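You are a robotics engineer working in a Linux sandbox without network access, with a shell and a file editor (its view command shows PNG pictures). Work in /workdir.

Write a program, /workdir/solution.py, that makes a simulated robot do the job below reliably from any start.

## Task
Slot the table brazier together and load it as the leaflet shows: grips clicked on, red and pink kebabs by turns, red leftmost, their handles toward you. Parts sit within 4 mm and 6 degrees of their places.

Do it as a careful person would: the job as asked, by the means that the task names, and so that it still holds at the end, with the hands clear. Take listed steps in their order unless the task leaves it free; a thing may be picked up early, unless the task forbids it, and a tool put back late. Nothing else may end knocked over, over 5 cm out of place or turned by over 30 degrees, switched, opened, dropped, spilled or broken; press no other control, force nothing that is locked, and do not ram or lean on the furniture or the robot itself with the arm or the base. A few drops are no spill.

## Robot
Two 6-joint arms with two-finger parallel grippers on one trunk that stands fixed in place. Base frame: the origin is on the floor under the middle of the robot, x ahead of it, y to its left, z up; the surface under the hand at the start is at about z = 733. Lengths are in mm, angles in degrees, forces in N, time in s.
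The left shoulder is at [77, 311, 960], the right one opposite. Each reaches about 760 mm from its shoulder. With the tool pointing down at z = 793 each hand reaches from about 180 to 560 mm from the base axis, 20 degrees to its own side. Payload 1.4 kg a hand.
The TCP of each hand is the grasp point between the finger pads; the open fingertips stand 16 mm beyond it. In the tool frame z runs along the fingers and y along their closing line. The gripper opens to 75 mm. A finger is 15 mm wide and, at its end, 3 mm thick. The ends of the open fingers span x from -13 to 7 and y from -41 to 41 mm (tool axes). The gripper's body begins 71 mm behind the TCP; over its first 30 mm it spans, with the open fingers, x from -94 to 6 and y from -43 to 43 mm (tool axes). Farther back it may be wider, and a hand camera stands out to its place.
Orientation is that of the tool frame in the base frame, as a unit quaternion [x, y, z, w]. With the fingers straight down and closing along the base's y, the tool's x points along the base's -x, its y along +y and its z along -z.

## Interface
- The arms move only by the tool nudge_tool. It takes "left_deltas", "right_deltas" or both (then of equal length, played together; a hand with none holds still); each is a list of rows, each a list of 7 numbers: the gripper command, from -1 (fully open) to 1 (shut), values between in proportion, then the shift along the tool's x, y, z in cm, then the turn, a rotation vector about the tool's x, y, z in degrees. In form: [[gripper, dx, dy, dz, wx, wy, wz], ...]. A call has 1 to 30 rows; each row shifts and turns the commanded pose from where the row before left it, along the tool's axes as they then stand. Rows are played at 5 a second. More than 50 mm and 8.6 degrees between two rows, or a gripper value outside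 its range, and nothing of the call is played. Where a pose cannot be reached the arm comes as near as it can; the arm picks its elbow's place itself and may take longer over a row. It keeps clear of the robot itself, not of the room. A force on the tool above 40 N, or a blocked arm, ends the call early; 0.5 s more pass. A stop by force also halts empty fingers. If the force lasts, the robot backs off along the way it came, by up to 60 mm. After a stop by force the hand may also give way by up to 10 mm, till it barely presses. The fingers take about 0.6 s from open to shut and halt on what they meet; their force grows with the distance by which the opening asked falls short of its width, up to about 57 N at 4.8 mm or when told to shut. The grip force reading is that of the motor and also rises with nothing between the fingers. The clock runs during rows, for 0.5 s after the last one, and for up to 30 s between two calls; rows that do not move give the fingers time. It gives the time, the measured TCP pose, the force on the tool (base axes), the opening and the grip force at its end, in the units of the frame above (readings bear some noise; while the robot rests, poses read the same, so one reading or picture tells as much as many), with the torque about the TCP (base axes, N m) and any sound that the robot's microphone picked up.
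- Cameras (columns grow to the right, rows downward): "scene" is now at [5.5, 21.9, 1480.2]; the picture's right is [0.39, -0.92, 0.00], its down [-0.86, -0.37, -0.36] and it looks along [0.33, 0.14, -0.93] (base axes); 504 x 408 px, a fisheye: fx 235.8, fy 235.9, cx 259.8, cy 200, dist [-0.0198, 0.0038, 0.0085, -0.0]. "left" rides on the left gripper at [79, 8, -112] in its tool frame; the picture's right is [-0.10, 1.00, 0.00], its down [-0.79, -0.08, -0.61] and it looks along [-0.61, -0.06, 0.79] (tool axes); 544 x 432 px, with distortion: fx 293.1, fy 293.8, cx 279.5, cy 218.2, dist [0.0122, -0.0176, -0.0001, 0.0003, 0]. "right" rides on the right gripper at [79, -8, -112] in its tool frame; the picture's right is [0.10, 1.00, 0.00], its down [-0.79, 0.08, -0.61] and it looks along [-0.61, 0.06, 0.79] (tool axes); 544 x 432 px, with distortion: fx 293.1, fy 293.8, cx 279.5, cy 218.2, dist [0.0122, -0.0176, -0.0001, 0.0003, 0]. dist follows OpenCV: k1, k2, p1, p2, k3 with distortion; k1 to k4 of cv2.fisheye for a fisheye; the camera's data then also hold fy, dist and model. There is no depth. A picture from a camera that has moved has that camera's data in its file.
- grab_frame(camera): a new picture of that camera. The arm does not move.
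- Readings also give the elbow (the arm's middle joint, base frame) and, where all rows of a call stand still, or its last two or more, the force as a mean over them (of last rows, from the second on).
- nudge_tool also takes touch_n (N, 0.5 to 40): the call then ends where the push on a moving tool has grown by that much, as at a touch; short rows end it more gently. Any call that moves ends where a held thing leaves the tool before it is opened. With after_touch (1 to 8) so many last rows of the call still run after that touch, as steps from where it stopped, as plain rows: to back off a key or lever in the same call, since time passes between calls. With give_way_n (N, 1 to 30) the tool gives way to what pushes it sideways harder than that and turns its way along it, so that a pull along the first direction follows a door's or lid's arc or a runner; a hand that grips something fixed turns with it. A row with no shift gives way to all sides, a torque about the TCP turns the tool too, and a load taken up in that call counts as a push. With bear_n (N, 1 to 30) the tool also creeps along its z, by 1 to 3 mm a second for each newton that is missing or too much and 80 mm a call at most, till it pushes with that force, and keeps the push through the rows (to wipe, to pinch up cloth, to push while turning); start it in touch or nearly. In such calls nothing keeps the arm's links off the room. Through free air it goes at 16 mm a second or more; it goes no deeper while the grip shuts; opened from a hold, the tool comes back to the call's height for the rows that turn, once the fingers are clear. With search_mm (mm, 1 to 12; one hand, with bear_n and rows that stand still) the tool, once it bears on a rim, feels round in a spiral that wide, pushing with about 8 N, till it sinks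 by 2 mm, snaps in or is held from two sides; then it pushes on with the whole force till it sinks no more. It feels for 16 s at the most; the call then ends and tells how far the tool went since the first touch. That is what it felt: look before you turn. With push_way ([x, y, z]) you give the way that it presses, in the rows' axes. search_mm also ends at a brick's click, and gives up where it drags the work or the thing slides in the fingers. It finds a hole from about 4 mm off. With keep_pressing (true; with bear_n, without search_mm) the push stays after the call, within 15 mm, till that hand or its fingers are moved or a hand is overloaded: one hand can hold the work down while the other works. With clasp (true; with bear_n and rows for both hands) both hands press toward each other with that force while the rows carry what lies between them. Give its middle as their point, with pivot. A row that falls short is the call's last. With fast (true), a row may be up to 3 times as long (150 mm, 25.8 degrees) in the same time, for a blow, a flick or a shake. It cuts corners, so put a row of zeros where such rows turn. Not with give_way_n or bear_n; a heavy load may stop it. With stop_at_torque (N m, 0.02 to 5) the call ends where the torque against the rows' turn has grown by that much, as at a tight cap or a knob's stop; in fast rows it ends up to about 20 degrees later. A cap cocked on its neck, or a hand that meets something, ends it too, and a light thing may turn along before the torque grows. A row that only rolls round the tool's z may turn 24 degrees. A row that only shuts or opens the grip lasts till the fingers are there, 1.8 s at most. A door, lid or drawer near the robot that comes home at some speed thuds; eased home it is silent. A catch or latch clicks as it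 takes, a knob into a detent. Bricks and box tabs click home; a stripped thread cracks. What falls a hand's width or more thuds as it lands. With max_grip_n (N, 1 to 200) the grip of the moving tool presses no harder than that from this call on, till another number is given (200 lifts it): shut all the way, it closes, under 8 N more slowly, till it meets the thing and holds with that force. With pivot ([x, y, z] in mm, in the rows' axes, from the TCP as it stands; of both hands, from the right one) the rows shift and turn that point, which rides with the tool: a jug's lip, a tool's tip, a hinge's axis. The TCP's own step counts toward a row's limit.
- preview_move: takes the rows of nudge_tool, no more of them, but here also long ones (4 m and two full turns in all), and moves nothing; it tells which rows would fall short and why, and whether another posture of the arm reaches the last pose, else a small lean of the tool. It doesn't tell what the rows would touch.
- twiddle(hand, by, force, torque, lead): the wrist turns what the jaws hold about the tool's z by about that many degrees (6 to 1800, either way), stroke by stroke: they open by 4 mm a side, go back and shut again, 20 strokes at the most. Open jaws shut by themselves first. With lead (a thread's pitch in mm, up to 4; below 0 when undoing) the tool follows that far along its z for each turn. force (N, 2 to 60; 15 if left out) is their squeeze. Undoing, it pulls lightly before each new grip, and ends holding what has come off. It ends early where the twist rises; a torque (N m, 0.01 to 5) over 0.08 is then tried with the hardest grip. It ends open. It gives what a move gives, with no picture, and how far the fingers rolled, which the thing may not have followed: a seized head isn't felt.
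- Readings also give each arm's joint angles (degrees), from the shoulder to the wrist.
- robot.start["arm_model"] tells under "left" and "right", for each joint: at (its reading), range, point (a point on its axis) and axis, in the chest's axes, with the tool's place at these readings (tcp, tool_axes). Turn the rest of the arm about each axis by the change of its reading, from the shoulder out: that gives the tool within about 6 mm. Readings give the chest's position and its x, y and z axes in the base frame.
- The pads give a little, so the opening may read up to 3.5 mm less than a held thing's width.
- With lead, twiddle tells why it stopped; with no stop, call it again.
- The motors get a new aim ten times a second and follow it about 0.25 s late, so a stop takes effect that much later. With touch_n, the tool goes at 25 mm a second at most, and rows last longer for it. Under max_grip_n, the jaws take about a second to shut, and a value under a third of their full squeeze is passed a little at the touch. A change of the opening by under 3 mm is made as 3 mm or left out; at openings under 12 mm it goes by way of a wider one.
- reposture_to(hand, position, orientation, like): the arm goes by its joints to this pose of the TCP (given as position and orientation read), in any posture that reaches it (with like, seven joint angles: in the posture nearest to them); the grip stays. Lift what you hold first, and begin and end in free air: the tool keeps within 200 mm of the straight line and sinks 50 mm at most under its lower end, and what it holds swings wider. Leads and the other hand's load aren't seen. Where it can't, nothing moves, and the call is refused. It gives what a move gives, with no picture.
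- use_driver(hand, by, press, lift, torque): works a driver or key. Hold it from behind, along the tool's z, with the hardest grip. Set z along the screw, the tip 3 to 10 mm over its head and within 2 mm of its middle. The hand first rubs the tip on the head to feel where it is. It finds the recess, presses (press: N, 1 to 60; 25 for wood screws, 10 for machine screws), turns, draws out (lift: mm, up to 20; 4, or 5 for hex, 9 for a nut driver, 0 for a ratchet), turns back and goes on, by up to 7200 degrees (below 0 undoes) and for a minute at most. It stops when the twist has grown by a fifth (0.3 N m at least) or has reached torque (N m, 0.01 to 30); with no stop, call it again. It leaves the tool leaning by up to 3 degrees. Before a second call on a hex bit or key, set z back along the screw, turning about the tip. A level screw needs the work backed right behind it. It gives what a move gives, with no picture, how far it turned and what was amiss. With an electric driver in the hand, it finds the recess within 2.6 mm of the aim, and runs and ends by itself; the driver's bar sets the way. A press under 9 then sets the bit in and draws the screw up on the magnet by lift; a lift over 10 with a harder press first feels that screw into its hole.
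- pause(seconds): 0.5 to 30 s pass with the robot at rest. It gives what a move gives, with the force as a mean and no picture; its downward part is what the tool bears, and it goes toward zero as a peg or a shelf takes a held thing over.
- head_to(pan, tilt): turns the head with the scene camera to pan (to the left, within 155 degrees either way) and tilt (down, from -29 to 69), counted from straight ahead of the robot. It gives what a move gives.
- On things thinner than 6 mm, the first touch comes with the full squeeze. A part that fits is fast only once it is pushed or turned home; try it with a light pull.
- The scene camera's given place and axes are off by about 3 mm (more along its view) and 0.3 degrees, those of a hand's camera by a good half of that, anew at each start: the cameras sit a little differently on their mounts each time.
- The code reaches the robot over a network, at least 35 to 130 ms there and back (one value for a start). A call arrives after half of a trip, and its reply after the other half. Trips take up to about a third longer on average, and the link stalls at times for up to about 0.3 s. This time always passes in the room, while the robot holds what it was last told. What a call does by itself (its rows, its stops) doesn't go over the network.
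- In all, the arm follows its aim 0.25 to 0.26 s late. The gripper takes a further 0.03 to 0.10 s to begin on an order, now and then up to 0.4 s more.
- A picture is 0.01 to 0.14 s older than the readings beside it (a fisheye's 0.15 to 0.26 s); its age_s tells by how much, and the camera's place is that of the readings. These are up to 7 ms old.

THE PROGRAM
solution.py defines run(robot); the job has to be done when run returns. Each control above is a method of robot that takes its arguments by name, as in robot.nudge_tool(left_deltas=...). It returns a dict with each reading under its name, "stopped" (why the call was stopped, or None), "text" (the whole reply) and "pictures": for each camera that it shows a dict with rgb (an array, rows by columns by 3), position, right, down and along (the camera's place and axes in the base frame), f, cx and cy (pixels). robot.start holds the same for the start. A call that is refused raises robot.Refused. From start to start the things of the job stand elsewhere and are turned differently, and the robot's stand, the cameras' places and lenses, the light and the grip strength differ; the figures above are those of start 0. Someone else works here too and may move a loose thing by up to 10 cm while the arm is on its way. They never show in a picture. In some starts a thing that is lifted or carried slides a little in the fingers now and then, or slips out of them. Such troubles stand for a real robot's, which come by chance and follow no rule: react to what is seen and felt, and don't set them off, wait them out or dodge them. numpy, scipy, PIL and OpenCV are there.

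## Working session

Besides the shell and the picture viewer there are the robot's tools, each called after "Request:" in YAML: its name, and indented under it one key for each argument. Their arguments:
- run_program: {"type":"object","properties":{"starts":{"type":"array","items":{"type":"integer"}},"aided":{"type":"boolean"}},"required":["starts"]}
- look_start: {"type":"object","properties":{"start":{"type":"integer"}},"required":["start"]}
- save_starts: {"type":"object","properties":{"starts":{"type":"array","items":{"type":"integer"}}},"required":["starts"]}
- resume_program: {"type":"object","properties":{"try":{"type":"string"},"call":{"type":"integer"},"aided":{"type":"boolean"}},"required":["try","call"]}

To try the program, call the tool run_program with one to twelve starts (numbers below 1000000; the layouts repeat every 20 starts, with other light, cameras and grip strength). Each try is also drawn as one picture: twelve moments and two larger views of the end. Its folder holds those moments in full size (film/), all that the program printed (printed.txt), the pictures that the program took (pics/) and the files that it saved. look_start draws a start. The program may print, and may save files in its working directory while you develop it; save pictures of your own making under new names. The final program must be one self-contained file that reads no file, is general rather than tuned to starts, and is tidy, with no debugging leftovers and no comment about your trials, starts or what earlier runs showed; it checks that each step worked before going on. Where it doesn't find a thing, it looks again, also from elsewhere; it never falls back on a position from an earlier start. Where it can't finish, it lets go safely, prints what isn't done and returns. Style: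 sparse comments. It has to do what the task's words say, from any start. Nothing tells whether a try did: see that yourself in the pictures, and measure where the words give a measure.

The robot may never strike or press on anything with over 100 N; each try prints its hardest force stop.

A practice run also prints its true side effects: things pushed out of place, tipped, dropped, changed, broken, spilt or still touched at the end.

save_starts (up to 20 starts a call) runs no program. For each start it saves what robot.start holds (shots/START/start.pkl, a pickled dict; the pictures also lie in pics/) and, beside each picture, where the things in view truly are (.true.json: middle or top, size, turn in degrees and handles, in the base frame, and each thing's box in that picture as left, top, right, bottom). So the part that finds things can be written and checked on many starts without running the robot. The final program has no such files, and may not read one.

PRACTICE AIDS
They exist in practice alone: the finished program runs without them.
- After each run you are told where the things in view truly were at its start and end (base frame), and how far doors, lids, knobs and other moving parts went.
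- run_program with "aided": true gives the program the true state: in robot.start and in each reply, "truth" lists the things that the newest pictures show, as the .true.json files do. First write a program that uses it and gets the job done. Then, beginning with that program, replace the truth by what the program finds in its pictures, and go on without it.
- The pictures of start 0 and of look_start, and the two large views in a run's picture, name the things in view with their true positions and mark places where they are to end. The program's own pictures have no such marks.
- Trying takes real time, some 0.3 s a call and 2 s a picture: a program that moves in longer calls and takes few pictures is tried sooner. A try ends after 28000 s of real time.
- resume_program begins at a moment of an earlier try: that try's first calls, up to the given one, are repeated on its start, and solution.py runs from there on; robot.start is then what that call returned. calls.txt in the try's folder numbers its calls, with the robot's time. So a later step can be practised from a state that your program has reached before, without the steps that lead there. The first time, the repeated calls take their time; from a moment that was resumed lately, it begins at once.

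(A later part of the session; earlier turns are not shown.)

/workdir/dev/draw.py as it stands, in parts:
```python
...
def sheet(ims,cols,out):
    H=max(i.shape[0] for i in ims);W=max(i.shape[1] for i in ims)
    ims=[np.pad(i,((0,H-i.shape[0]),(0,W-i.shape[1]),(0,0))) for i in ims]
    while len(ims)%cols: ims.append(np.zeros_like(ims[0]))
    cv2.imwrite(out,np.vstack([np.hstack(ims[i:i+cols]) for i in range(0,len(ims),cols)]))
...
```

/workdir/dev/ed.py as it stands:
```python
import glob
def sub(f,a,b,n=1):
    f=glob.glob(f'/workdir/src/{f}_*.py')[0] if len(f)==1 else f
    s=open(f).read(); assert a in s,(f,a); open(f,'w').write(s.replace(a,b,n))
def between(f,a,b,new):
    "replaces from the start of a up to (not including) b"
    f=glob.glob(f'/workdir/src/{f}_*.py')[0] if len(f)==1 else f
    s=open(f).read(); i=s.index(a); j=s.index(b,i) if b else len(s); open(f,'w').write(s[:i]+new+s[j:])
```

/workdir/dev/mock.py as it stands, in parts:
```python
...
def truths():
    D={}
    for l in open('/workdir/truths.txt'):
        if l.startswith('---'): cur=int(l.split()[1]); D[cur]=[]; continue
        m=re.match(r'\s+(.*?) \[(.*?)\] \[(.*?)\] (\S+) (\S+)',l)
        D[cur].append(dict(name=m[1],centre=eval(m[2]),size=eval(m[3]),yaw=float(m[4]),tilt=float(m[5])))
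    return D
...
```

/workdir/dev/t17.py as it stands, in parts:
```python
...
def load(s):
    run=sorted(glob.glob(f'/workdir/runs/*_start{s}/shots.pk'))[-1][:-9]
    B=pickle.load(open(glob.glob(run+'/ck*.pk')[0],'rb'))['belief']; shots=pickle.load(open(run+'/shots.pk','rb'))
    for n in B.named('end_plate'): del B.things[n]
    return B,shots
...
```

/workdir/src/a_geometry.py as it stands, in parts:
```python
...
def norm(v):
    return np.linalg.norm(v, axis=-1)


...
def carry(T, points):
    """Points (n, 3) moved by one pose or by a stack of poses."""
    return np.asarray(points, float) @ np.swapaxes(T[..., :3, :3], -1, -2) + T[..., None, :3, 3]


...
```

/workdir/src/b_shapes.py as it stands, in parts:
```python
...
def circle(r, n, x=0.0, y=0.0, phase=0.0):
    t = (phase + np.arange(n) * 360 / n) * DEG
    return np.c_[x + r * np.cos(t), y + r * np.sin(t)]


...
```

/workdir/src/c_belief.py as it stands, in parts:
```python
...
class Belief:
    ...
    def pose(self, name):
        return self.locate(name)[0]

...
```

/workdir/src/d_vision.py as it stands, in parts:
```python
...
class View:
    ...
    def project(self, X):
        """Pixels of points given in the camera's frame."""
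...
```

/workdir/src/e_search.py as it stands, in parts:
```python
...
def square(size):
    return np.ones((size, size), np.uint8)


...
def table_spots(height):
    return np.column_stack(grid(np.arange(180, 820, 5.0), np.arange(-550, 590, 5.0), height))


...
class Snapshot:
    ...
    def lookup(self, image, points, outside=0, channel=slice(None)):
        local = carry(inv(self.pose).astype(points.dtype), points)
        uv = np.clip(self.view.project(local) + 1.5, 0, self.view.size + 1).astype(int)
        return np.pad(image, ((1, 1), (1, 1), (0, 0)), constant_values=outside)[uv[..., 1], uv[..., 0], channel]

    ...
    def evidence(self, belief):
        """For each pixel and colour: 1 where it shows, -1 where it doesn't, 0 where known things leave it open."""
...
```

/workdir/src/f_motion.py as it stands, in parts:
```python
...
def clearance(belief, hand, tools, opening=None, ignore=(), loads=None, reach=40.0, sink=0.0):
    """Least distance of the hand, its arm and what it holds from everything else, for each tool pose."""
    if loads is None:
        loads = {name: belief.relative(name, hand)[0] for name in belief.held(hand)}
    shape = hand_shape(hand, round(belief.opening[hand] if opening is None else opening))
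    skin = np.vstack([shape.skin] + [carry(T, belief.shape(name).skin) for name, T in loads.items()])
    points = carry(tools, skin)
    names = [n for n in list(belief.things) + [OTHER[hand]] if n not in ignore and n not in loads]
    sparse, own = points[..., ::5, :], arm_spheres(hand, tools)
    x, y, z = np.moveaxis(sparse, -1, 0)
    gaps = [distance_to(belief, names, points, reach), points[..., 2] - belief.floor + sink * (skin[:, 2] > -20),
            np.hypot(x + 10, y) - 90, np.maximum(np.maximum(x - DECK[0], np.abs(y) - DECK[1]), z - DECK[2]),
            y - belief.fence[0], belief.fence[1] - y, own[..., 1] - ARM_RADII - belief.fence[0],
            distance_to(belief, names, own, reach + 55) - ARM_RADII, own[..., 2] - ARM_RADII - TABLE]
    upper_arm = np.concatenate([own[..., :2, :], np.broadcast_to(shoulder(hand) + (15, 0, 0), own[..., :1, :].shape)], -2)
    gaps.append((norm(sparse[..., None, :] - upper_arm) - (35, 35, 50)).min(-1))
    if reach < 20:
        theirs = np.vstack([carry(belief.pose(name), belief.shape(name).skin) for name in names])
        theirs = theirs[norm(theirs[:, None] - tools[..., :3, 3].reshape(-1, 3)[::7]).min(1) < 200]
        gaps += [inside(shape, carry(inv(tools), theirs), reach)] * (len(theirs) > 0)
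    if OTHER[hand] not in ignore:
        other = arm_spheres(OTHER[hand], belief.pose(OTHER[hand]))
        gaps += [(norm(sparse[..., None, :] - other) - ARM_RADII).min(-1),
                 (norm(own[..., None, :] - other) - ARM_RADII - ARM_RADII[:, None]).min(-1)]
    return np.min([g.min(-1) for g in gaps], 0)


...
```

```bash
cd /workdir/dev; python3 - <<'E'
from ed import *
sub('f',"gaps.append((norm(sparse[..., None, :] - upper_arm) - (35, 35, 50)).min(-1))","gaps.append((norm(sparse[..., None, :] - upper_arm[..., None, :, :]) - (35, 35, 50)).min(-1))")
E
cat t16.py; cat mock.py; cat t9.py; cat t17.py; time python3 t16.py
```

```text
from scenes import *
from j_job import *
notes(); import hook; hook.LOG=sys.stdout
B,v,p=scene(2); M=Mock(2); M.grab_frame=lambda camera:dict(pictures={camera:p if camera=='scene' else M.start['pictures'][camera]})
R=Job(M); R.belief.floor=TALLEST
for h in HANDS: R.park(h)
R.search(); print(R.missing())
# kinematic stand-in for the robot: rows are played exactly, pictures are not looked at
from hook import *
import hook,re
def truths():
    D={}
    for l in open('/workdir/truths.txt'):
        if l.startswith('---'): cur=int(l.split()[1]); D[cur]=[]; continue
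        m=re.match(r'\s+(.*?) \[(.*?)\] \[(.*?)\] (\S+) (\S+)',l)
        D[cur].append(dict(name=m[1],centre=eval(m[2]),size=eval(m[3]),yaw=float(m[4]),tilt=float(m[5])))
    return D
class Mock:
    Refused=RuntimeError
    def __init__(s,start):
        s.start=pickle.load(open(f'/workdir/shots/{start}/start.pkl','rb')); s.n=0; s.rows=0
        s.T={h:tool_of(s.start,h) for h in HANDS}; s.w={h:75. for h in HANDS}; s.width=lambda h:0
    def reply(s):
        r=dict(stopped=None,text='',clock=s.rows/5)
        for h in HANDS:
            r.update({h+'_position':s.T[h][:3,3].copy(),h+'_orientation':Rotation.from_matrix(s.T[h][:3,:3]).as_quat(),h+'_grip_width':s.w[h],h+'_wrist_force':[0,0,0],h+'_gripper_force':0})
        return r
    def nudge_tool(s,**kw):
        s.n+=1
        for h in HANDS:
            for r in kw.get(h+'_deltas',[]):
                v=np.array(r[1:])*(10,10,10,1,1,1); assert norm(v[:3])<=50 and norm(v[3:])<=8.6,v
                s.T[h]=s.T[h]@from_vector(v); s.w[h]=max((1-r[0])*37.5,s.width(h)); s.rows+=1
        return s.reply()
    def head_to(s,**kw): s.n+=1; return s.reply()
    def pause(s,**kw): s.n+=1; return s.reply()
# whole job on the kinematic mock
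from mock import *
import i_handling,j_job
from j_job import *
D=truths(); V='-v' in sys.argv
class Fake(Job):
    def observe(s,c,focus=(),extra=3): s.pics+=1; return {n:SimpleNamespace(ok=True,seen=99,quality=1,step=0) for n in focus}
    def close_on(s,hand,name,g):
        s.robot.w[hand]=g.width; s.asked[hand]=g.width; s.grasp[hand]=g; s.belief.put(name,s.belief.things[name].kind,inv(g.held),[.1]*6,hand); s.story+=hand[0].upper(); return True
    def lead(s,hand,j): return j*0
    def aim_camera(s,*a,**k): return False
    def let_go(s,hand,name,parent=None):
        Job.let_go(s,hand,name,parent)
        if parent: s.belief.things[name].local=s._place.pose; s.story+=f'{s._place.spot[1]} '
    def put(s,hand,name,place): s._place=place; Job.put(s,hand,name,place)
if V: i_handling.note=j_job.note=lambda *a:print('   ',*a) if a[0] in('choose','put') else None
for s in [int(a) for a in sys.argv[1:] if a[0]!='-']:
    R=Fake(Mock(s)); B=R.belief; truth_things(B,D[s]); R.pics=0; R.story=''; t=time.time()
    try:
        for k in HANDS: R.park(k)
        for k in range(6):
            r=plan_slide(B)
            if not r: break
            R.slide_base(r)
        for st in STAGES:
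            R.story+='| '; k=0
            while R.places(st):
                R.advance(st); k+=1; assert k<14,'loop'
    except Exception as e: R.story+=f' !!{e!r}'
    print(s,B.pose('base')[:2,3],R.story,f'calls {R.robot.n} pics {R.pics} {time.time()-t:.0f}s',flush=True)
from mock import *
from j_job import *
import glob
pal=np.array([[0,0,0],[255,80,0],[0,120,255],[0,0,255],[255,150,255],[255,255,255],[0,160,120]])
def load(s):
    run=sorted(glob.glob(f'/workdir/runs/*_start{s}/shots.pk'))[-1][:-9]
    B=pickle.load(open(glob.glob(run+'/ck*.pk')[0],'rb'))['belief']; shots=pickle.load(open(run+'/shots.pk','rb'))
    for n in B.named('end_plate'): del B.things[n]
    return B,shots
if __name__=='__main__':
    ims=[]
    for s in sys.argv[1:]:
        B,shots=load(s)
        for S in shots[1:]:
            e=S.evidence(B)[...,DARK]; im=(255*(S.view.rgb[...,::-1]/255)**.7)
            ims+=[cv2.resize(x[::-1,::-1].astype('u1'),None,fx=.55,fy=.55) for x in (im,np.dstack([127+127*e]*3))]
    sheet(ims,6,'/workdir/v/o.png')
['grip1', 'grip2']
real	0m30.524s
user	0m55.701s
sys	0m0.505s
```

```bash
cd /workdir; cat dev/draw.py dev/rec.py dev/show.py dev/scenes.py; head -30 truths.txt; ls runs | tail -20
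```

```text
import sys; sys.path.insert(0,'/workdir/src')
from d_vision import *
def overlay(belief,view,names=None,scale=2,gamma=.7,text='',crop=None):
    names=names or list(belief.things)+([view.camera] if view.camera in HANDS else [])
    im=cv2.resize(view.rgb[:,:,::-1],None,fx=scale,fy=scale,interpolation=cv2.INTER_CUBIC)
    im=(255*(np.clip(im,0,255)/255.)**gamma).astype('u1')
    E=visible_edges(belief,view,names)
    if E is not None:
        for p,c in zip(E.uv,E.contrast):
            cv2.circle(im,tuple(np.round(((p+.5)*scale-.5)*16).astype(int)),int(12+3*scale),(0,255,0) if norm(c) else (255,255,0),-1,cv2.LINE_AA,4)
    if view.camera in HANDS: im=np.ascontiguousarray(im[::-1,::-1])
    if crop is not None: im=np.ascontiguousarray(im[int(crop[1]*scale):int(crop[3]*scale),int(crop[0]*scale):int(crop[2]*scale)])
    for i,t in enumerate(text.split('\n')): cv2.putText(im,t,(5,16+16*i),0,.5,(0,0,0),3); cv2.putText(im,t,(5,16+16*i),0,.5,(0,255,255),1)
    return im
def sheet(ims,cols,out):
    H=max(i.shape[0] for i in ims);W=max(i.shape[1] for i in ims)
    ims=[np.pad(i,((0,H-i.shape[0]),(0,W-i.shape[1]),(0,0))) for i in ims]
    while len(ims)%cols: ims.append(np.zeros_like(ims[0]))
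    cv2.imwrite(out,np.vstack([np.hstack(ims[i:i+cols]) for i in range(0,len(ims),cols)]))
def tool_of(d,h):
    T=shift(*d[h+'_position']); T[:3,:3]=Rotation.from_quat(d[h+'_orientation']).as_matrix(); return T
def feed(B,d):
    for h in HANDS: B.read(h,tool_of(d,h),d[h+'_grip_width'])
def mounts(B,d):
    for c,p in d['pictures'].items():
        C=frame(p['right'],p['down'],p['along'],p['position']); U,_,V=np.linalg.svd(C[:3,:3]); C[:3,:3]=U@V
        if c in HANDS:
            C=inv(tool_of(d,c))@C; C[:3,3]=CAMERA_PLACE[c]
        B.mounts[c]=C
KIND={'brazier base':'base','brazier end plate':'end_plate','notched side plate':'side_plate','coal grate':'grate','charcoal briquette':'briquette','wooden carrying grip':'grip','lamb cube kebab':'red_kebab','minced kebab':'pink_kebab'}
def true_pose(t):
    k=KIND[t['name']]; T=shift(*t['centre'])@turn('z',t['yaw'])@turn('x',t['tilt'])
    if 'kebab' in k: T=T@turn('z',90)
    return k,T@shift(*-SHAPES[k].middle)
import pickle,copy,os,time
class Recorder:
    "wraps the robot; logs calls and replies"
    def __init__(s,robot):
        s.r=robot; s.start=robot.start; s.Refused=robot.Refused; s.n=0; s.npic=0; s.f=open('log.pkl','ab'); s.truth=robot.start.get('truth')
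        s.dump('start',{},robot.start)
    def dump(s,name,kw,r):
        r=dict(r); r['pictures']={c:{k:v for k,v in p.items() if k!='rgb'} for c,p in (r.get('pictures') or {}).items()}
        pickle.dump((s.n,name,kw,r),s.f); s.f.flush()
    def __getattr__(s,name):
        f=getattr(s.r,name)
        def g(**kw):
            s.n+=1; r=f(**kw); s.dump(name,kw,r)
            if r.get('truth') is not None: s.truth=r['truth']
            return r
        return g
def load(run):
    out=[]
    with open(run+'/log.pkl','rb') as f:
        while True:
            try: out.append(pickle.load(f))
            except EOFError: return out
# show.py RUN n1 n2 ... [-s scale] [-c cols] [-b (prior)] [-r raw]
from draw import *
import pickle,sys,glob
a=sys.argv[1:]; opt=lambda k,d:(type(d)(a.pop(a.index(k)+1)),a.remove(k))[0] if k in a else d
sc=opt('-s',1.0); cols=opt('-c',3); crop=opt('-x',''); flags=[x for x in a if x[0]=='-']; a=[x for x in a if x[0]!='-']
run=sorted(glob.glob(f'/workdir/runs/*{a[0]}*'))[-1]; ims=[]
for n in a[1:]:
    c,p,b0,B,txt=pickle.load(open(f'{run}/obs/{n}.pk','rb'))
    if '-b' in flags: B=pickle.loads(b0)
    if '-r' in flags: B.things={'x':SimpleNamespace(kind='grip',parent=None,local=np.eye(4))}; B.renew(('x',),[1]*6)
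    ims.append(overlay(B,View(c,p),list(B.things),scale=sc,text=f'{n} {txt}',crop=[int(x) for x in crop.split(',')] if crop else None))
sheet(ims,min(cols,len(ims)),'/workdir/v/o.png')
from mock import *
import glob
def scene(s):
    f=sorted(glob.glob(f'/workdir/runs/0[012]*_start{s}/scene.pkl'))[-1]
    p,reply,tr,tr0=pickle.load(open(f,'rb'))
    B=Belief(); feed(B,reply); mounts(B,dict(reply,pictures=dict(scene=p)))
    return B,View('scene',p),p
if __name__=='__main__':
    ims=[]
    for s in [int(a) for a in sys.argv[1:]]:
        B,v,p=scene(s); im=cv2.resize(v.rgb[60:260,70:450,::-1],None,fx=1.7,fy=1.7,interpolation=cv2.INTER_CUBIC)
        im=(255*(np.clip(im,0,255)/255)**.8).astype('u1'); cv2.putText(im,str(s),(5,20),0,.7,(0,255,255),2); ims.append(im)
    sheet(ims,3,'/workdir/v/o.png')
--- 0 [258.8, 463.4, 995.6] [351.5, -180.2, 951.1] [23.1, 68.8] [0.0, -0.1, 960.1] [   5.5   21.9 1480.2]
   brazier base [517.0, 102.0, 747.0] [300.0, 205.0, 29.0] -98.0 0 [733.0, 762.0] 
   brazier end plate [605.0, 430.0, 801.0] [180.0, 32.0, 125.0] -90.0 0 [739.0, 864.0] 
   brazier end plate [729.0, 313.0, 762.0] [180.0, 32.0, 125.0] 85.0 64 [720.0, 804.0] 
   charcoal briquette [309.0, 244.0, 749.0] [86.0, 36.0, 31.0] 134.0 0 [733.0, 764.0] 
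   charcoal briquette [319.0, -65.0, 749.0] [86.0, 36.0, 31.0] 107.0 0 [733.0, 764.0] 
   coal grate [313.0, 433.0, 749.0] [229.0, 118.0, 32.0] 81.0 0 [733.0, 765.0] 
   lamb cube kebab [522.0, -347.0, 751.0] [28.0, 250.0, 28.0] -100.0 0 [737.0, 765.0] 
   lamb cube kebab [547.0, -208.0, 751.0] [28.0, 250.0, 28.0] -100.0 0 [737.0, 765.0] 
   lamb cube kebab [556.0, -162.0, 751.0] [28.0, 250.0, 28.0] -100.0 0 [737.0, 765.0] 
   minced kebab [513.0, -393.0, 751.0] [28.0, 250.0, 28.0] -100.0 0 [737.0, 765.0] 
   minced kebab [530.0, -301.0, 751.0] [28.0, 250.0, 28.0] -100.0 0 [737.0, 765.0] 
   minced kebab [539.0, -255.0, 751.0] [28.0, 250.0, 28.0] -100.0 0 [737.0, 765.0] 
   notched side plate [440.0, 430.0, 776.0] [280.0, 3.0, 75.0] -90.0 0 [739.0, 814.0] 
   notched side plate [495.0, 430.0, 776.0] [280.0, 3.0, 75.0] -90.0 0 [739.0, 814.0] 
   wooden carrying grip [310.0, -246.0, 739.0] [60.0, 13.0, 26.0] 115.0 90 [733.0, 746.0] 
   wooden carrying grip [314.0, -158.0, 739.0] [60.0, 13.0, 26.0] 44.0 90 [733.0, 746.0] 
--- 1 [272.3, 26.5, 952.3] [203.1, -518.1, 987.2] [-4.6, 68.8] [-0.0, 0.1, 960.1] [   9.7   -4.5 1480.1]
   brazier base [561.0, -34.0, 747.0] [300.0, 205.0, 29.0] 95.0 0 [733.0, 762.0] 
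   brazier end plate [550.0, 280.0, 801.0] [180.0, 32.0, 125.0] -90.0 0 [739.0, 864.0] 
   brazier end plate [642.0, 371.0, 745.0] [180.0, 32.0, 125.0] -62.0 98 [721.0, 769.0] 
   charcoal briquette [283.0, -157.0, 749.0] [86.0, 36.0, 31.0] -166.0 0 [733.0, 764.0] 
   charcoal briquette [336.0, -72.0, 749.0] [86.0, 36.0, 31.0] 138.0 0 [733.0, 764.0] 
   coal grate [350.0, 221.0, 749.0] [229.0, 118.0, 32.0] -89.0 0 [733.0, 765.0] 
   lamb cube kebab [503.0, -303.0, 751.0] [28.0, 250.0, 28.0] -83.0 0 [737.0, 765.0] 
   lamb cube kebab [509.0, -350.0, 751.0] [28.0, 250.0, 28.0] -83.0 0 [737.0, 765.0] 
   lamb cube kebab [526.0, -490.0, 751.0] [28.0, 250.0, 28.0] -83.0 0 [737.0, 765.0] 
   minced kebab [515.0, -397.0, 751.0] [28.0, 250.0, 28.0] -83.0 0 [737.0, 765.0] 
   minced kebab [520.0, -443.0, 751.0] [28.0, 250.0, 28.0] -83.0 0 [737.0, 765.0] 
   minced kebab [532.0, -537.0, 751.0] [28.0, 250.0, 28.0] -83.0 0 [737.0, 765.0] 
019_start19
020_start19
021_start19
022_start19
023_start19
024_start10
024_start11
024_start12
024_start13
024_start15
024_start16
024_start17
024_start18
024_start7
025_start0
025_start10
025_start16
025_start17
025_start2
025_start6
```

Request:
run_program:
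  starts: [0,2,6,17,18]
  aided: true

```text
start 0: the program ran to its end; ended at 85 s after 45 calls; force stops 0; side effects: none; picture: runs/026_start0/film.png
truly, at the start (base frame, mm): brazier base middle [517.0, 102.0, 747.0], turned -98.0 degrees; brazier end plate middle [729.0, 313.0, 762.0], turned 85.0 degrees; notched side plate middle [440.0, 430.0, 776.0], turned -90.0 degrees; brazier end plate middle [605.0, 430.0, 801.0], turned -90.0 degrees; notched side plate middle [495.0, 430.0, 776.0], turned -90.0 degrees; coal grate middle [313.0, 433.0, 749.0], turned 81.0 degrees; charcoal briquette middle [309.0, 244.0, 749.0], turned 134.0 degrees; charcoal briquette middle [319.0, -65.0, 749.0], turned 107.0 degrees; lamb cube kebab middle [556.0, -162.0, 751.0], turned -100.0 degrees; minced kebab middle [539.0, -255.0, 751.0], turned -100.0 degrees; lamb cube kebab middle [547.0, -208.0, 751.0], turned -100.0 degrees; minced kebab middle [513.0, -393.0, 751.0], turned -100.0 degrees; lamb cube kebab middle [522.0, -347.0, 751.0], turned -100.0 degrees; minced kebab middle [530.0, -301.0, 751.0], turned -100.0 degrees; wooden carrying grip middle [314.0, -158.0, 739.0], turned 44.0 degrees; wooden carrying grip middle [310.0, -246.0, 739.0], turned 115.0 degrees
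truly, at the end (base frame, mm): brazier base middle [517.0, 102.0, 747.0], turned -98.0 degrees; brazier end plate middle [729.0, 313.0, 762.0], turned 85.0 degrees; notched side plate middle [440.0, 430.0, 776.0], turned -90.0 degrees; brazier end plate middle [605.0, 430.0, 801.0], turned -90.0 degrees; notched side plate middle [495.0, 430.0, 776.0], turned -90.0 degrees; coal grate middle [313.0, 433.0, 749.0], turned 81.0 degrees; charcoal briquette middle [309.0, 244.0, 749.0], turned 134.0 degrees; charcoal briquette middle [319.0, -65.0, 749.0], turned 107.0 degrees; lamb cube kebab middle [556.0, -162.0, 751.0], turned -100.0 degrees; minced kebab middle [539.0, -255.0, 751.0], turned -100.0 degrees; lamb cube kebab middle [547.0, -208.0, 751.0], turned -100.0 degrees; minced kebab middle [513.0, -393.0, 751.0], turned -100.0 degrees; lamb cube kebab middle [522.0, -347.0, 751.0], turned -100.0 degrees; minced kebab middle [530.0, -301.0, 751.0], turned -100.0 degrees; wooden carrying grip middle [314.0, -158.0, 739.0], turned 44.0 degrees; wooden carrying grip middle [310.0, -246.0, 739.0], turned 115.0 degrees

start 2: the program ran to its end; ended at 99 s after 45 calls; force stops 0; side effects: none; picture: runs/026_start2/film.png
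truly, at the start (base frame, mm): brazier base middle [454.0, 22.0, 747.0], turned -91.0 degrees; brazier end plate middle [500.0, 330.0, 801.0], turned -90.0 degrees; notched side plate middle [390.0, 330.0, 776.0], turned -90.0 degrees; brazier end plate middle [630.0, 291.0, 750.0], turned 16.0 degrees; notched side plate middle [445.0, 330.0, 776.0], turned -90.0 degrees; coal grate middle [290.0, 341.0, 749.0], turned 95.0 degrees; charcoal briquette middle [255.0, -1.0, 749.0], turned -130.0 degrees; charcoal briquette middle [251.0, -118.0, 749.0], turned 87.0 degrees; lamb cube kebab middle [434.0, -199.0, 751.0], turned -84.0 degrees; minced kebab middle [444.0, -293.0, 751.0], turned -84.0 degrees; lamb cube kebab middle [439.0, -246.0, 751.0], turned -84.0 degrees; minced kebab middle [458.0, -433.0, 751.0], turned -84.0 degrees; lamb cube kebab middle [453.0, -386.0, 751.0], turned -84.0 degrees; minced kebab middle [449.0, -340.0, 751.0], turned -84.0 degrees; wooden carrying grip middle [236.0, -213.0, 739.0], turned -39.0 degrees; wooden carrying grip middle [243.0, -406.0, 746.0], turned -109.0 degrees
truly, at the end (base frame, mm): brazier base middle [454.0, 22.0, 747.0], turned -91.0 degrees; brazier end plate middle [500.0, 330.0, 801.0], turned -90.0 degrees; notched side plate middle [390.0, 330.0, 776.0], turned -90.0 degrees; brazier end plate middle [630.0, 291.0, 750.0], turned 16.0 degrees; notched side plate middle [445.0, 330.0, 776.0], turned -90.0 degrees; coal grate middle [290.0, 341.0, 749.0], turned 95.0 degrees; charcoal briquette middle [255.0, -1.0, 749.0], turned -130.0 degrees; charcoal briquette middle [251.0, -118.0, 749.0], turned 87.0 degrees; lamb cube kebab middle [434.0, -199.0, 751.0], turned -84.0 degrees; minced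 kebab middle [444.0, -293.0, 751.0], turned -84.0 degrees; lamb cube kebab middle [439.0, -246.0, 751.0], turned -84.0 degrees; minced kebab middle [458.0, -433.0, 751.0], turned -84.0 degrees; lamb cube kebab middle [453.0, -386.0, 751.0], turned -84.0 degrees; minced kebab middle [449.0, -340.0, 751.0], turned -84.0 degrees; wooden carrying grip middle [236.0, -213.0, 739.0], turned -39.0 degrees; wooden carrying grip middle [243.0, -406.0, 746.0], turned -109.0 degrees

start 6: the program ran to its end; ended at 97 s after 45 calls; force stops 0; side effects: none; picture: runs/026_start6/film.png
truly, at the start (base frame, mm): brazier base middle [488.0, 82.0, 747.0], turned -91.0 degrees; brazier end plate middle [500.0, 430.0, 801.0], turned -90.0 degrees; notched side plate middle [390.0, 430.0, 776.0], turned -90.0 degrees; brazier end plate middle [601.0, 370.0, 750.0], turned 76.0 degrees; notched side plate middle [445.0, 430.0, 776.0], turned -90.0 degrees; coal grate middle [287.0, 454.0, 749.0], turned -91.0 degrees; charcoal briquette middle [279.0, 224.0, 749.0], turned -100.0 degrees; charcoal briquette middle [249.0, 109.0, 749.0], turned -126.0 degrees; lamb cube kebab middle [448.0, -150.0, 751.0], turned -91.0 degrees; minced kebab middle [447.0, -244.0, 751.0], turned -91.0 degrees; lamb cube kebab middle [448.0, -197.0, 751.0], turned -91.0 degrees; minced kebab middle [445.0, -385.0, 751.0], turned -91.0 degrees; lamb cube kebab middle [445.0, -338.0, 751.0], turned -91.0 degrees; minced kebab middle [446.0, -291.0, 751.0], turned -91.0 degrees; wooden carrying grip middle [291.0, -44.0, 739.0], turned -136.0 degrees; wooden carrying grip middle [217.0, -283.0, 739.0], turned -33.0 degrees
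truly, at the end (base frame, mm): brazier base middle [488.0, 82.0, 747.0], turned -91.0 degrees; brazier end plate middle [500.0, 430.0, 801.0], turned -90.0 degrees; notched side plate middle [390.0, 430.0, 776.0], turned -90.0 degrees; brazier end plate middle [601.0, 370.0, 750.0], turned 76.0 degrees; notched side plate middle [445.0, 430.0, 776.0], turned -90.0 degrees; coal grate middle [287.0, 454.0, 749.0], turned -91.0 degrees; charcoal briquette middle [279.0, 224.0, 749.0], turned -100.0 degrees; charcoal briquette middle [249.0, 109.0, 749.0], turned -126.0 degrees; lamb cube kebab middle [448.0, -150.0, 751.0], turned -91.0 degrees; minced kebab middle [447.0, -244.0, 751.0], turned -91.0 degrees; lamb cube kebab middle [448.0, -197.0, 751.0], turned -91.0 degrees; minced kebab middle [445.0, -385.0, 751.0], turned -91.0 degrees; lamb cube kebab middle [445.0, -338.0, 751.0], turned -91.0 degrees; minced kebab middle [446.0, -291.0, 751.0], turned -91.0 degrees; wooden carrying grip middle [291.0, -44.0, 739.0], turned -136.0 degrees; wooden carrying grip middle [217.0, -283.0, 739.0], turned -33.0 degrees

start 17: the program ran to its end; ended at 91 s after 45 calls; force stops 0; side effects: none; picture: runs/026_start17/film.png
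truly, at the start (base frame, mm): brazier base middle [491.0, 90.0, 747.0], turned -86.0 degrees; brazier end plate middle [586.0, 415.0, 768.0], turned 89.0 degrees; notched side plate middle [390.0, 430.0, 776.0], turned -90.0 degrees; brazier end plate middle [666.0, 442.0, 744.0], turned -91.0 degrees; notched side plate middle [445.0, 430.0, 776.0], turned -90.0 degrees; coal grate middle [283.0, 458.0, 749.0], turned 71.0 degrees; charcoal briquette middle [303.0, 169.0, 749.0], turned 125.0 degrees; charcoal briquette middle [253.0, 55.0, 749.0], turned 5.0 degrees; lamb cube kebab middle [447.0, -130.0, 751.0], turned -90.0 degrees; minced kebab middle [447.0, -224.0, 751.0], turned -90.0 degrees; lamb cube kebab middle [447.0, -177.0, 751.0], turned -90.0 degrees; minced kebab middle [448.0, -365.0, 751.0], turned -90.0 degrees; lamb cube kebab middle [448.0, -318.0, 751.0], turned -90.0 degrees; minced kebab middle [448.0, -271.0, 751.0], turned -90.0 degrees; wooden carrying grip middle [240.0, -21.0, 739.0], turned 140.0 degrees; wooden carrying grip middle [241.0, -164.0, 739.0], turned 149.0 degrees
truly, at the end (base frame, mm): brazier base middle [491.0, 90.0, 747.0], turned -86.0 degrees; brazier end plate middle [586.0, 415.0, 768.0], turned 89.0 degrees; notched side plate middle [390.0, 430.0, 776.0], turned -90.0 degrees; brazier end plate middle [666.0, 442.0, 744.0], turned -91.0 degrees; notched side plate middle [445.0, 430.0, 776.0], turned -90.0 degrees; coal grate middle [283.0, 458.0, 749.0], turned 71.0 degrees; charcoal briquette middle [303.0, 169.0, 749.0], turned 125.0 degrees; charcoal briquette middle [253.0, 55.0, 749.0], turned 5.0 degrees; lamb cube kebab middle [447.0, -130.0, 751.0], turned -90.0 degrees; minced kebab middle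 [447.0, -224.0, 751.0], turned -90.0 degrees; lamb cube kebab middle [447.0, -177.0, 751.0], turned -90.0 degrees; minced kebab middle [448.0, -365.0, 751.0], turned -90.0 degrees; lamb cube kebab middle [448.0, -318.0, 751.0], turned -90.0 degrees; minced kebab middle [448.0, -271.0, 751.0], turned -90.0 degrees; wooden carrying grip middle [240.0, -21.0, 739.0], turned 140.0 degrees; wooden carrying grip middle [241.0, -164.0, 739.0], turned 149.0 degrees

start 18: the program ran to its end; ended at 94 s after 45 calls; force stops 0; side effects: none; picture: runs/026_start18/film.png
truly, at the start (base frame, mm): brazier base middle [562.0, 18.0, 747.0], turned -91.0 degrees; brazier end plate middle [600.0, 330.0, 801.0], turned -90.0 degrees; notched side plate middle [490.0, 330.0, 776.0], turned -90.0 degrees; brazier end plate middle [717.0, 358.0, 753.0], turned -88.0 degrees; notched side plate middle [545.0, 330.0, 776.0], turned -90.0 degrees; coal grate middle [369.0, 251.0, 749.0], turned -95.0 degrees; charcoal briquette middle [370.0, 94.0, 749.0], turned 175.0 degrees; charcoal briquette middle [379.0, -13.0, 749.0], turned -48.0 degrees; lamb cube kebab middle [528.0, -222.0, 751.0], turned -95.0 degrees; minced kebab middle [520.0, -316.0, 751.0], turned -95.0 degrees; lamb cube kebab middle [524.0, -269.0, 751.0], turned -95.0 degrees; minced kebab middle [508.0, -456.0, 751.0], turned -95.0 degrees; lamb cube kebab middle [512.0, -410.0, 751.0], turned -95.0 degrees; minced kebab middle [516.0, -363.0, 751.0], turned -95.0 degrees; wooden carrying grip middle [319.0, -190.0, 739.0], turned 95.0 degrees; wooden carrying grip middle [328.0, -313.0, 746.0], turned -76.0 degrees
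truly, at the end (base frame, mm): brazier base middle [562.0, 18.0, 747.0], turned -91.0 degrees; brazier end plate middle [600.0, 330.0, 801.0], turned -90.0 degrees; notched side plate middle [490.0, 330.0, 776.0], turned -90.0 degrees; brazier end plate middle [717.0, 358.0, 753.0], turned -88.0 degrees; notched side plate middle [545.0, 330.0, 776.0], turned -90.0 degrees; coal grate middle [369.0, 251.0, 749.0], turned -95.0 degrees; charcoal briquette middle [370.0, 94.0, 749.0], turned 175.0 degrees; charcoal briquette middle [379.0, -13.0, 749.0], turned -48.0 degrees; lamb cube kebab middle [528.0, -222.0, 751.0], turned -95.0 degrees; minced kebab middle [520.0, -316.0, 751.0], turned -95.0 degrees; lamb cube kebab middle [524.0, -269.0, 751.0], turned -95.0 degrees; minced kebab middle [508.0, -456.0, 751.0], turned -95.0 degrees; lamb cube kebab middle [512.0, -410.0, 751.0], turned -95.0 degrees; minced kebab middle [516.0, -363.0, 751.0], turned -95.0 degrees; wooden carrying grip middle [319.0, -190.0, 739.0], turned 95.0 degrees; wooden carrying grip middle [328.0, -313.0, 746.0], turned -76.0 degrees
```

```bash
cd /workdir; for s in 0 2 6 17 18; do echo == $s; grep -v '^  \[' runs/026_start$s/dev.log; done; cd dev; python3 t17.py 2 6 17 18
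```

```text
== 0
    pocket grip1 False 0.149
    pocket grip2 False -0.173
ERR B:2/1 G:2/1 S1:2/0 S2:2/0 r1:5/0 r2:4/0 r3:3/0 p1:5/0 p2:4/0 p3:5/0 Q1:3/0 Q2:1/0 g1:5/0/0 g2:3/1/1 E1:6/1/4 E2:38/16/127 []
CHECKPOINT 45 found t=84
== 2
    pocket grip1 False -0.151
    pocket grip2 True 0.001
ERR B:4/0 G:4/0 S1:4/0 S2:4/0 r1:5/0 r2:4/0 r3:5/0 p1:4/0 p2:4/0 p3:5/0 Q1:3/0 Q2:4/0 g1:4/2/2 g2:4/0/0 E1:4/0/1 E2:7/1/3 []
CHECKPOINT 45 found t=84
== 6
    pocket grip1 False 0.174
    pocket grip2 False 0.138
ERR B:3/0 G:3/0 S1:3/0 S2:3/0 r1:2/0 r2:2/0 r3:2/0 p1:2/0 p2:3/0 p3:2/0 Q1:3/0 Q2:4/0 g1:4/1/1 g2:3/1/1 E1:33/1/172 E2:5/2/5 []
CHECKPOINT 45 found t=88
== 17
    pocket grip1 False -0.14
    pocket grip2 False -0.117
ERR B:3/0 G:3/0 S1:3/0 S2:3/0 r1:4/0 r2:4/0 r3:4/0 p1:4/0 p2:4/0 p3:4/0 Q1:3/0 Q2:4/0 g1:3/0/0 g2:3/0/0 E1:35/19/161 E2:49/10/62 []
CHECKPOINT 45 found t=84
== 18
    pocket grip1 False 0.125
    pocket grip2 True -0.004
ERR B:3/0 G:1/1 S1:3/0 S2:3/0 r1:2/0 r2:3/0 r3:4/0 p1:3/0 p2:3/0 p3:4/0 Q1:2/1 Q2:2/0 g1:2/0/0 g2:3/1/0 E1:20/2/13 E2:30/0/55 []
CHECKPOINT 45 found t=85
```

View /workdir/v/o.png

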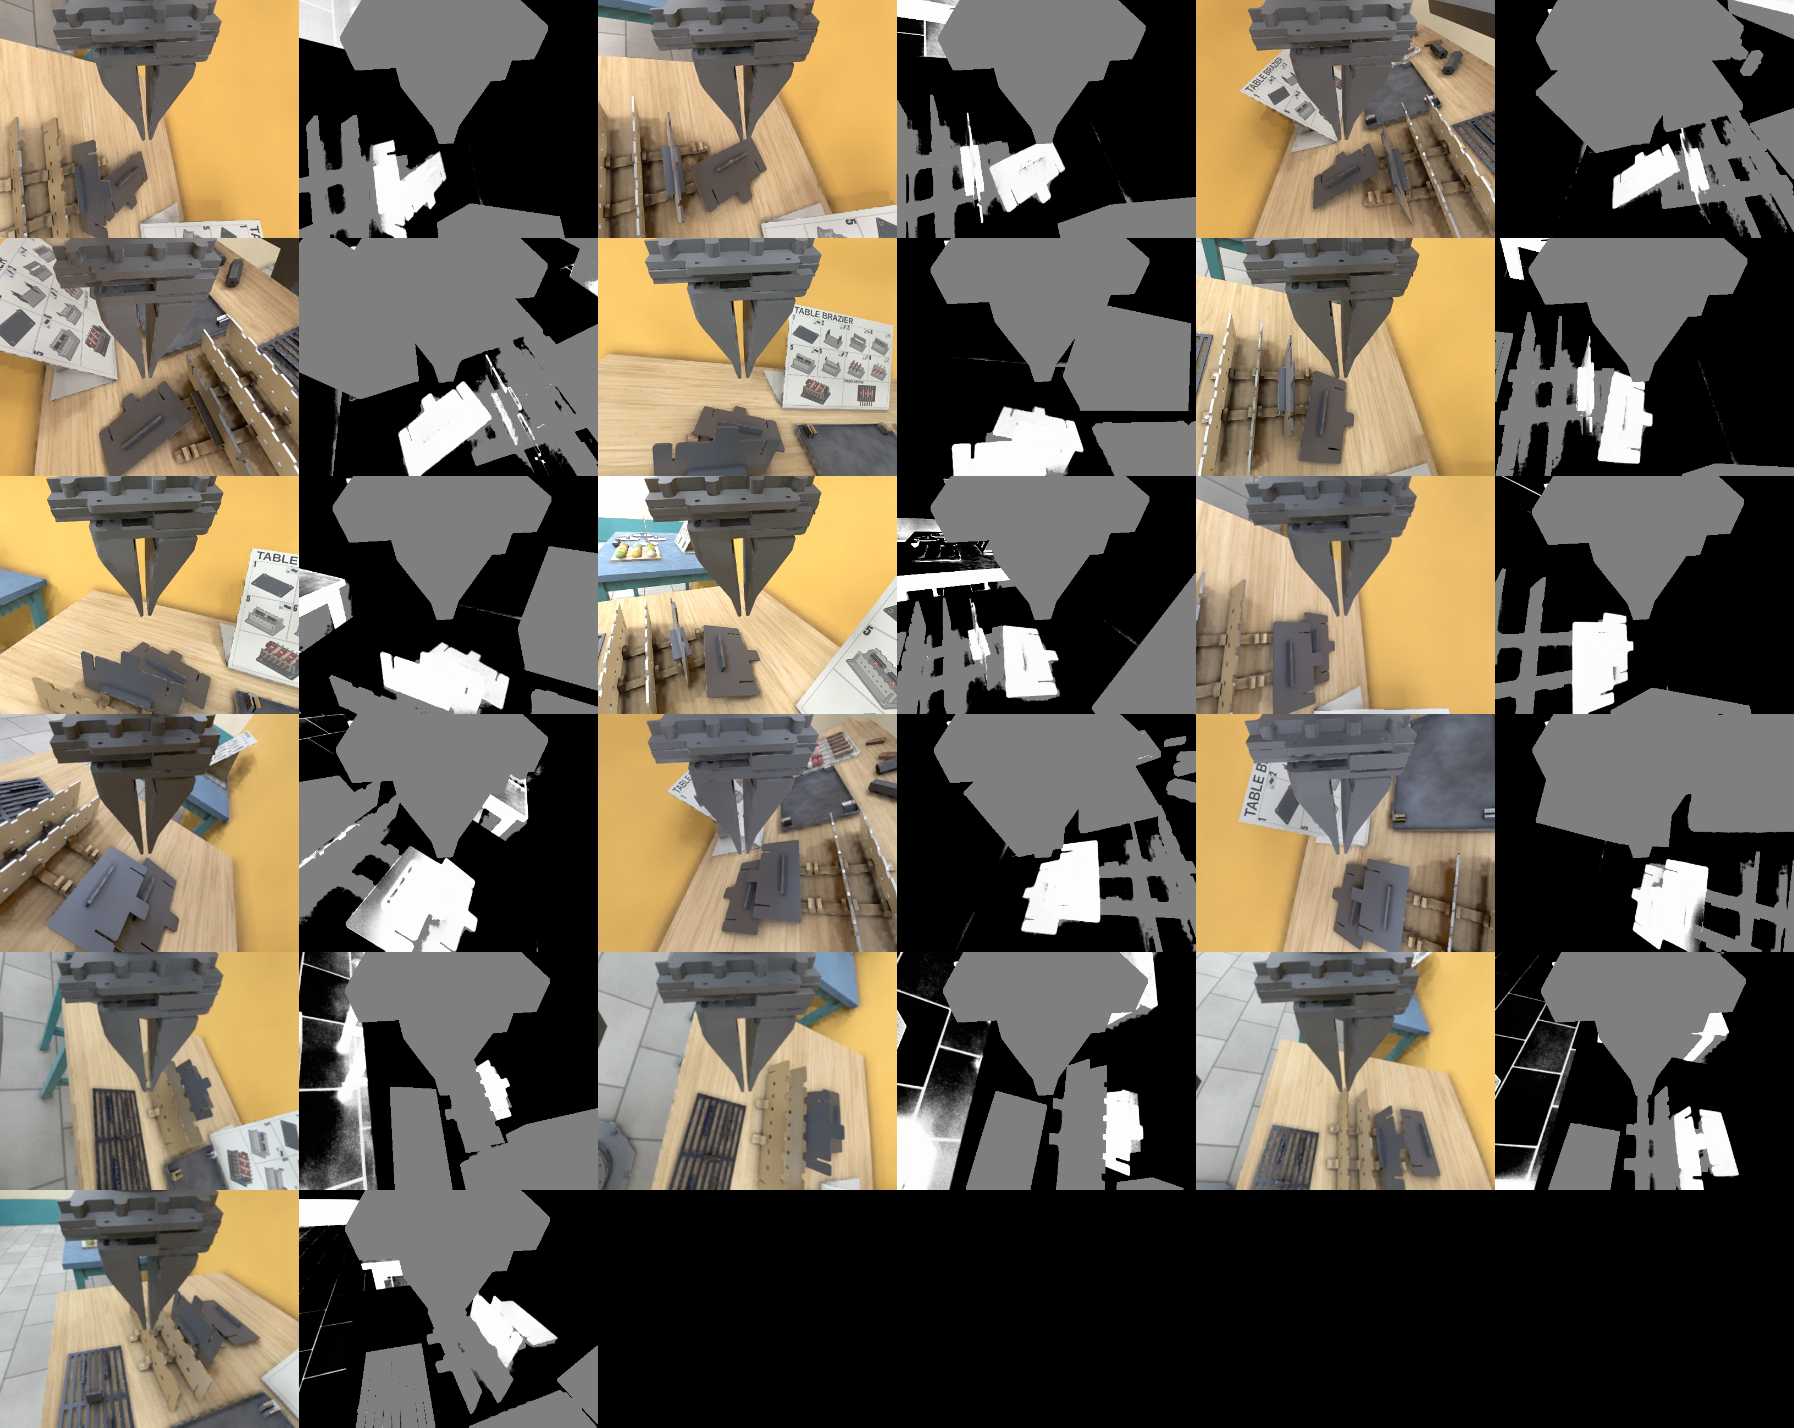

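```bash
cd /workdir/dev; cat > t18.py <<'E'
from t17 import *
D=truths()
for s in sys.argv[1:]:
    B,shots=load(s); spots=table_spots(TABLE+40)
    dark=shots[0].lookup(cv2.erode(shots[0].evidence(B),square(3)),spots,channel=DARK)
    p=spots[dark>.5]; print(s,len(p),p.mean(0),p.std(0),[S.pose[:3,3].round() for S in shots[1:]])
    spots=np.vstack([table_spots(TABLE+h) for h in (12,45,80)])
    for n in (1,2,3,5):
        ev=np.array([S.lookup(S.evidence(B),spots,channel=DARK) for S in shots[:n]])
        p=spots[(ev.min(0)>-.3)&(ev.max(0)>.6)]; print('   ',n,len(p),p.mean(0),p.std(0))
    print('   truth',[t['centre'] for t in D[int(s)] if 'end' in t['name']])
E
python3 t18.py 0 2 6 17 18 10 16
```

```text
0 869 [594.7 376.6 773. ] [163.1 135.8   0. ] [array([ 354.,  429., 1097.]), array([ 456.,  332., 1103.]), array([ 435.,  118., 1061.]), array([ 384.,  350., 1064.])]
    1 3767 [566.6 345.4 776.6] [184.5 196.1  27.6]
    2 3707 [566.2 348.  774.9] [186.1 196.   27.4]
    3 3532 [566.2 342.5 774. ] [191.4 200.1  27.2]
    5 3316 [562.1 334.8 773.6] [196.8 204.4  26.9]
   truth [(605.0, 430.0, 801.0), (729.0, 313.0, 762.0)]
2 763 [570.  316.8 773. ] [52.7 41.5  0. ] [array([ 344.,  399., 1112.]), array([ 482.,  261., 1111.]), array([ 469.,  519., 1069.]), array([ 548.,  385., 1070.])]
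    1 2872 [564.8 312.4 776.5] [66.  78.7 27.7]
    2 2600 [560.8 312.6 773.8] [67.7 78.1 27.2]
    3 2260 [569.3 308.3 771.5] [69.8 77.9 26.9]
    5 1901 [567.6 307.1 766.3] [85.4 85.6 25. ]
   truth [(500.0, 330.0, 801.0), (630.0, 291.0, 750.0)]
6 760 [540.8 402.8 773. ] [32.4 56.9  0. ] [array([ 357.,  479., 1046.]), array([ 457.,  322., 1110.]), array([ 332.,  375., 1059.]), array([ 474.,  148., 1032.])]
    1 2748 [539.1 394.7 776.5] [40.7 88.4 27.7]
    2 2519 [538.8 397.9 774. ] [41.3 86.9 27.4]
    3 2231 [542.6 391.5 771.7] [42.8 85.1 27.1]
    5 1950 [546.  386.9 767.2] [42.7 87.9 25.2]
   truth [(500.0, 430.0, 801.0), (601.0, 370.0, 750.0)]
17 797 [597.9 422.9 773. ] [37.9 43.7  0. ] [array([ 368.,  456., 1111.]), array([ 566.,  293., 1047.]), array([ 454.,  611., 1072.]), array([ 452.,  329., 1134.])]
    1 2856 [593.1 406.8 776.5] [ 51.  108.7  27.6]
    2 2813 [593.4 409.2 774.4] [ 51.4 109.5  27.3]
    3 2669 [595.4 408.8 772.1] [ 54.7 111.4  26.7]
    5 2478 [596.  406.4 769.7] [ 57.6 124.1  25.8]
   truth [(586.0, 415.0, 768.0), (666.0, 442.0, 744.0)]
18 1455 [462.2 279.7 773. ] [225.1 254.    0. ] [array([ 176.,  242., 1078.]), array([ 251.,  336., 1075.]), array([ 368.,  266., 1176.]), array([ 396.,  107., 1048.])]
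    1 5977 [440.7 247.5 776.5] [224.5 275.5  27.7]
    2 5147 [464.6 219.6 773.9] [217.4 285.2  27.4]
    3 4537 [486.2 188.8 774. ] [214.5 291.4  27.4]
    5 3901 [514.7 154.4 773.2] [207.7 297.7  27.3]
   truth [(600.0, 330.0, 801.0), (717.0, 358.0, 753.0)]
10 462 [540.6 443.2 773. ] [53.5 45.5  0. ] [array([ 402.,  391., 1032.]), array([ 531.,  173., 1060.]), array([ 329.,  525., 1023.])]
    1 2103 [550.1 408.8 776.6] [ 71.9 163.6  27.7]
    2 1631 [530.8 393.2 773.6] [ 58.9 179.8  27.1]
    3 1687 [514.1 375.3 773.2] [ 70.1 172.9  27.2]
    5 1676 [510.  374.5 773.6] [ 67.4 173.1  27. ]
   truth [(500.0, 430.0, 801.0), (652.0, 435.0, 795.0)]
16 936 [542.8 421.9 773. ] [151.5 147.    0. ] [array([ 234.,  503., 1046.]), array([ 547.,  455., 1015.]), array([ 554.,  322., 1038.])]
    1 4001 [510.9 383.9 776.3] [173.6 209.4  27.6]
    2 3656 [498.3 386.5 773.2] [176.9 218.4  27.4]
    3 3609 [495.4 387.1 771.8] [177.3 218.7  27. ]
    5 3446 [484.9 377.3 769.6] [179.6 221.1  26.7]
   truth [(620.0, 495.0, 759.0), (663.0, 389.0, 749.0)]
```

```bash
cd /workdir/dev; cat > t19.py <<'E'
from t17 import *
ims=[]
for s in sys.argv[1:]:
    B,shots=load(s); S=shots[0]; e=S.evidence(B)[...,DARK]; im=(255*(S.view.rgb[...,::-1]/255)**.7).astype('u1').copy()
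    e=np.dstack([127+127*e]*3).astype('u1').copy()
    sp=np.array([(180,-550,733),(180,590,733),(820,590,733),(820,-550,733.)]); sp=np.vstack([np.linspace(a,b,30) for a,b in zip(sp,np.roll(sp,1,0))])
    for p in S.view.project(carry(inv(S.pose),sp)): cv2.circle(e,tuple(p.round().astype(int)),1,(0,0,255),-1)
    ims+=[im[30:330],e[30:330]]
sheet(ims,4,'/workdir/v/o.png')
E
python3 t19.py 0 16 18 10
```

```text
(no output)
```

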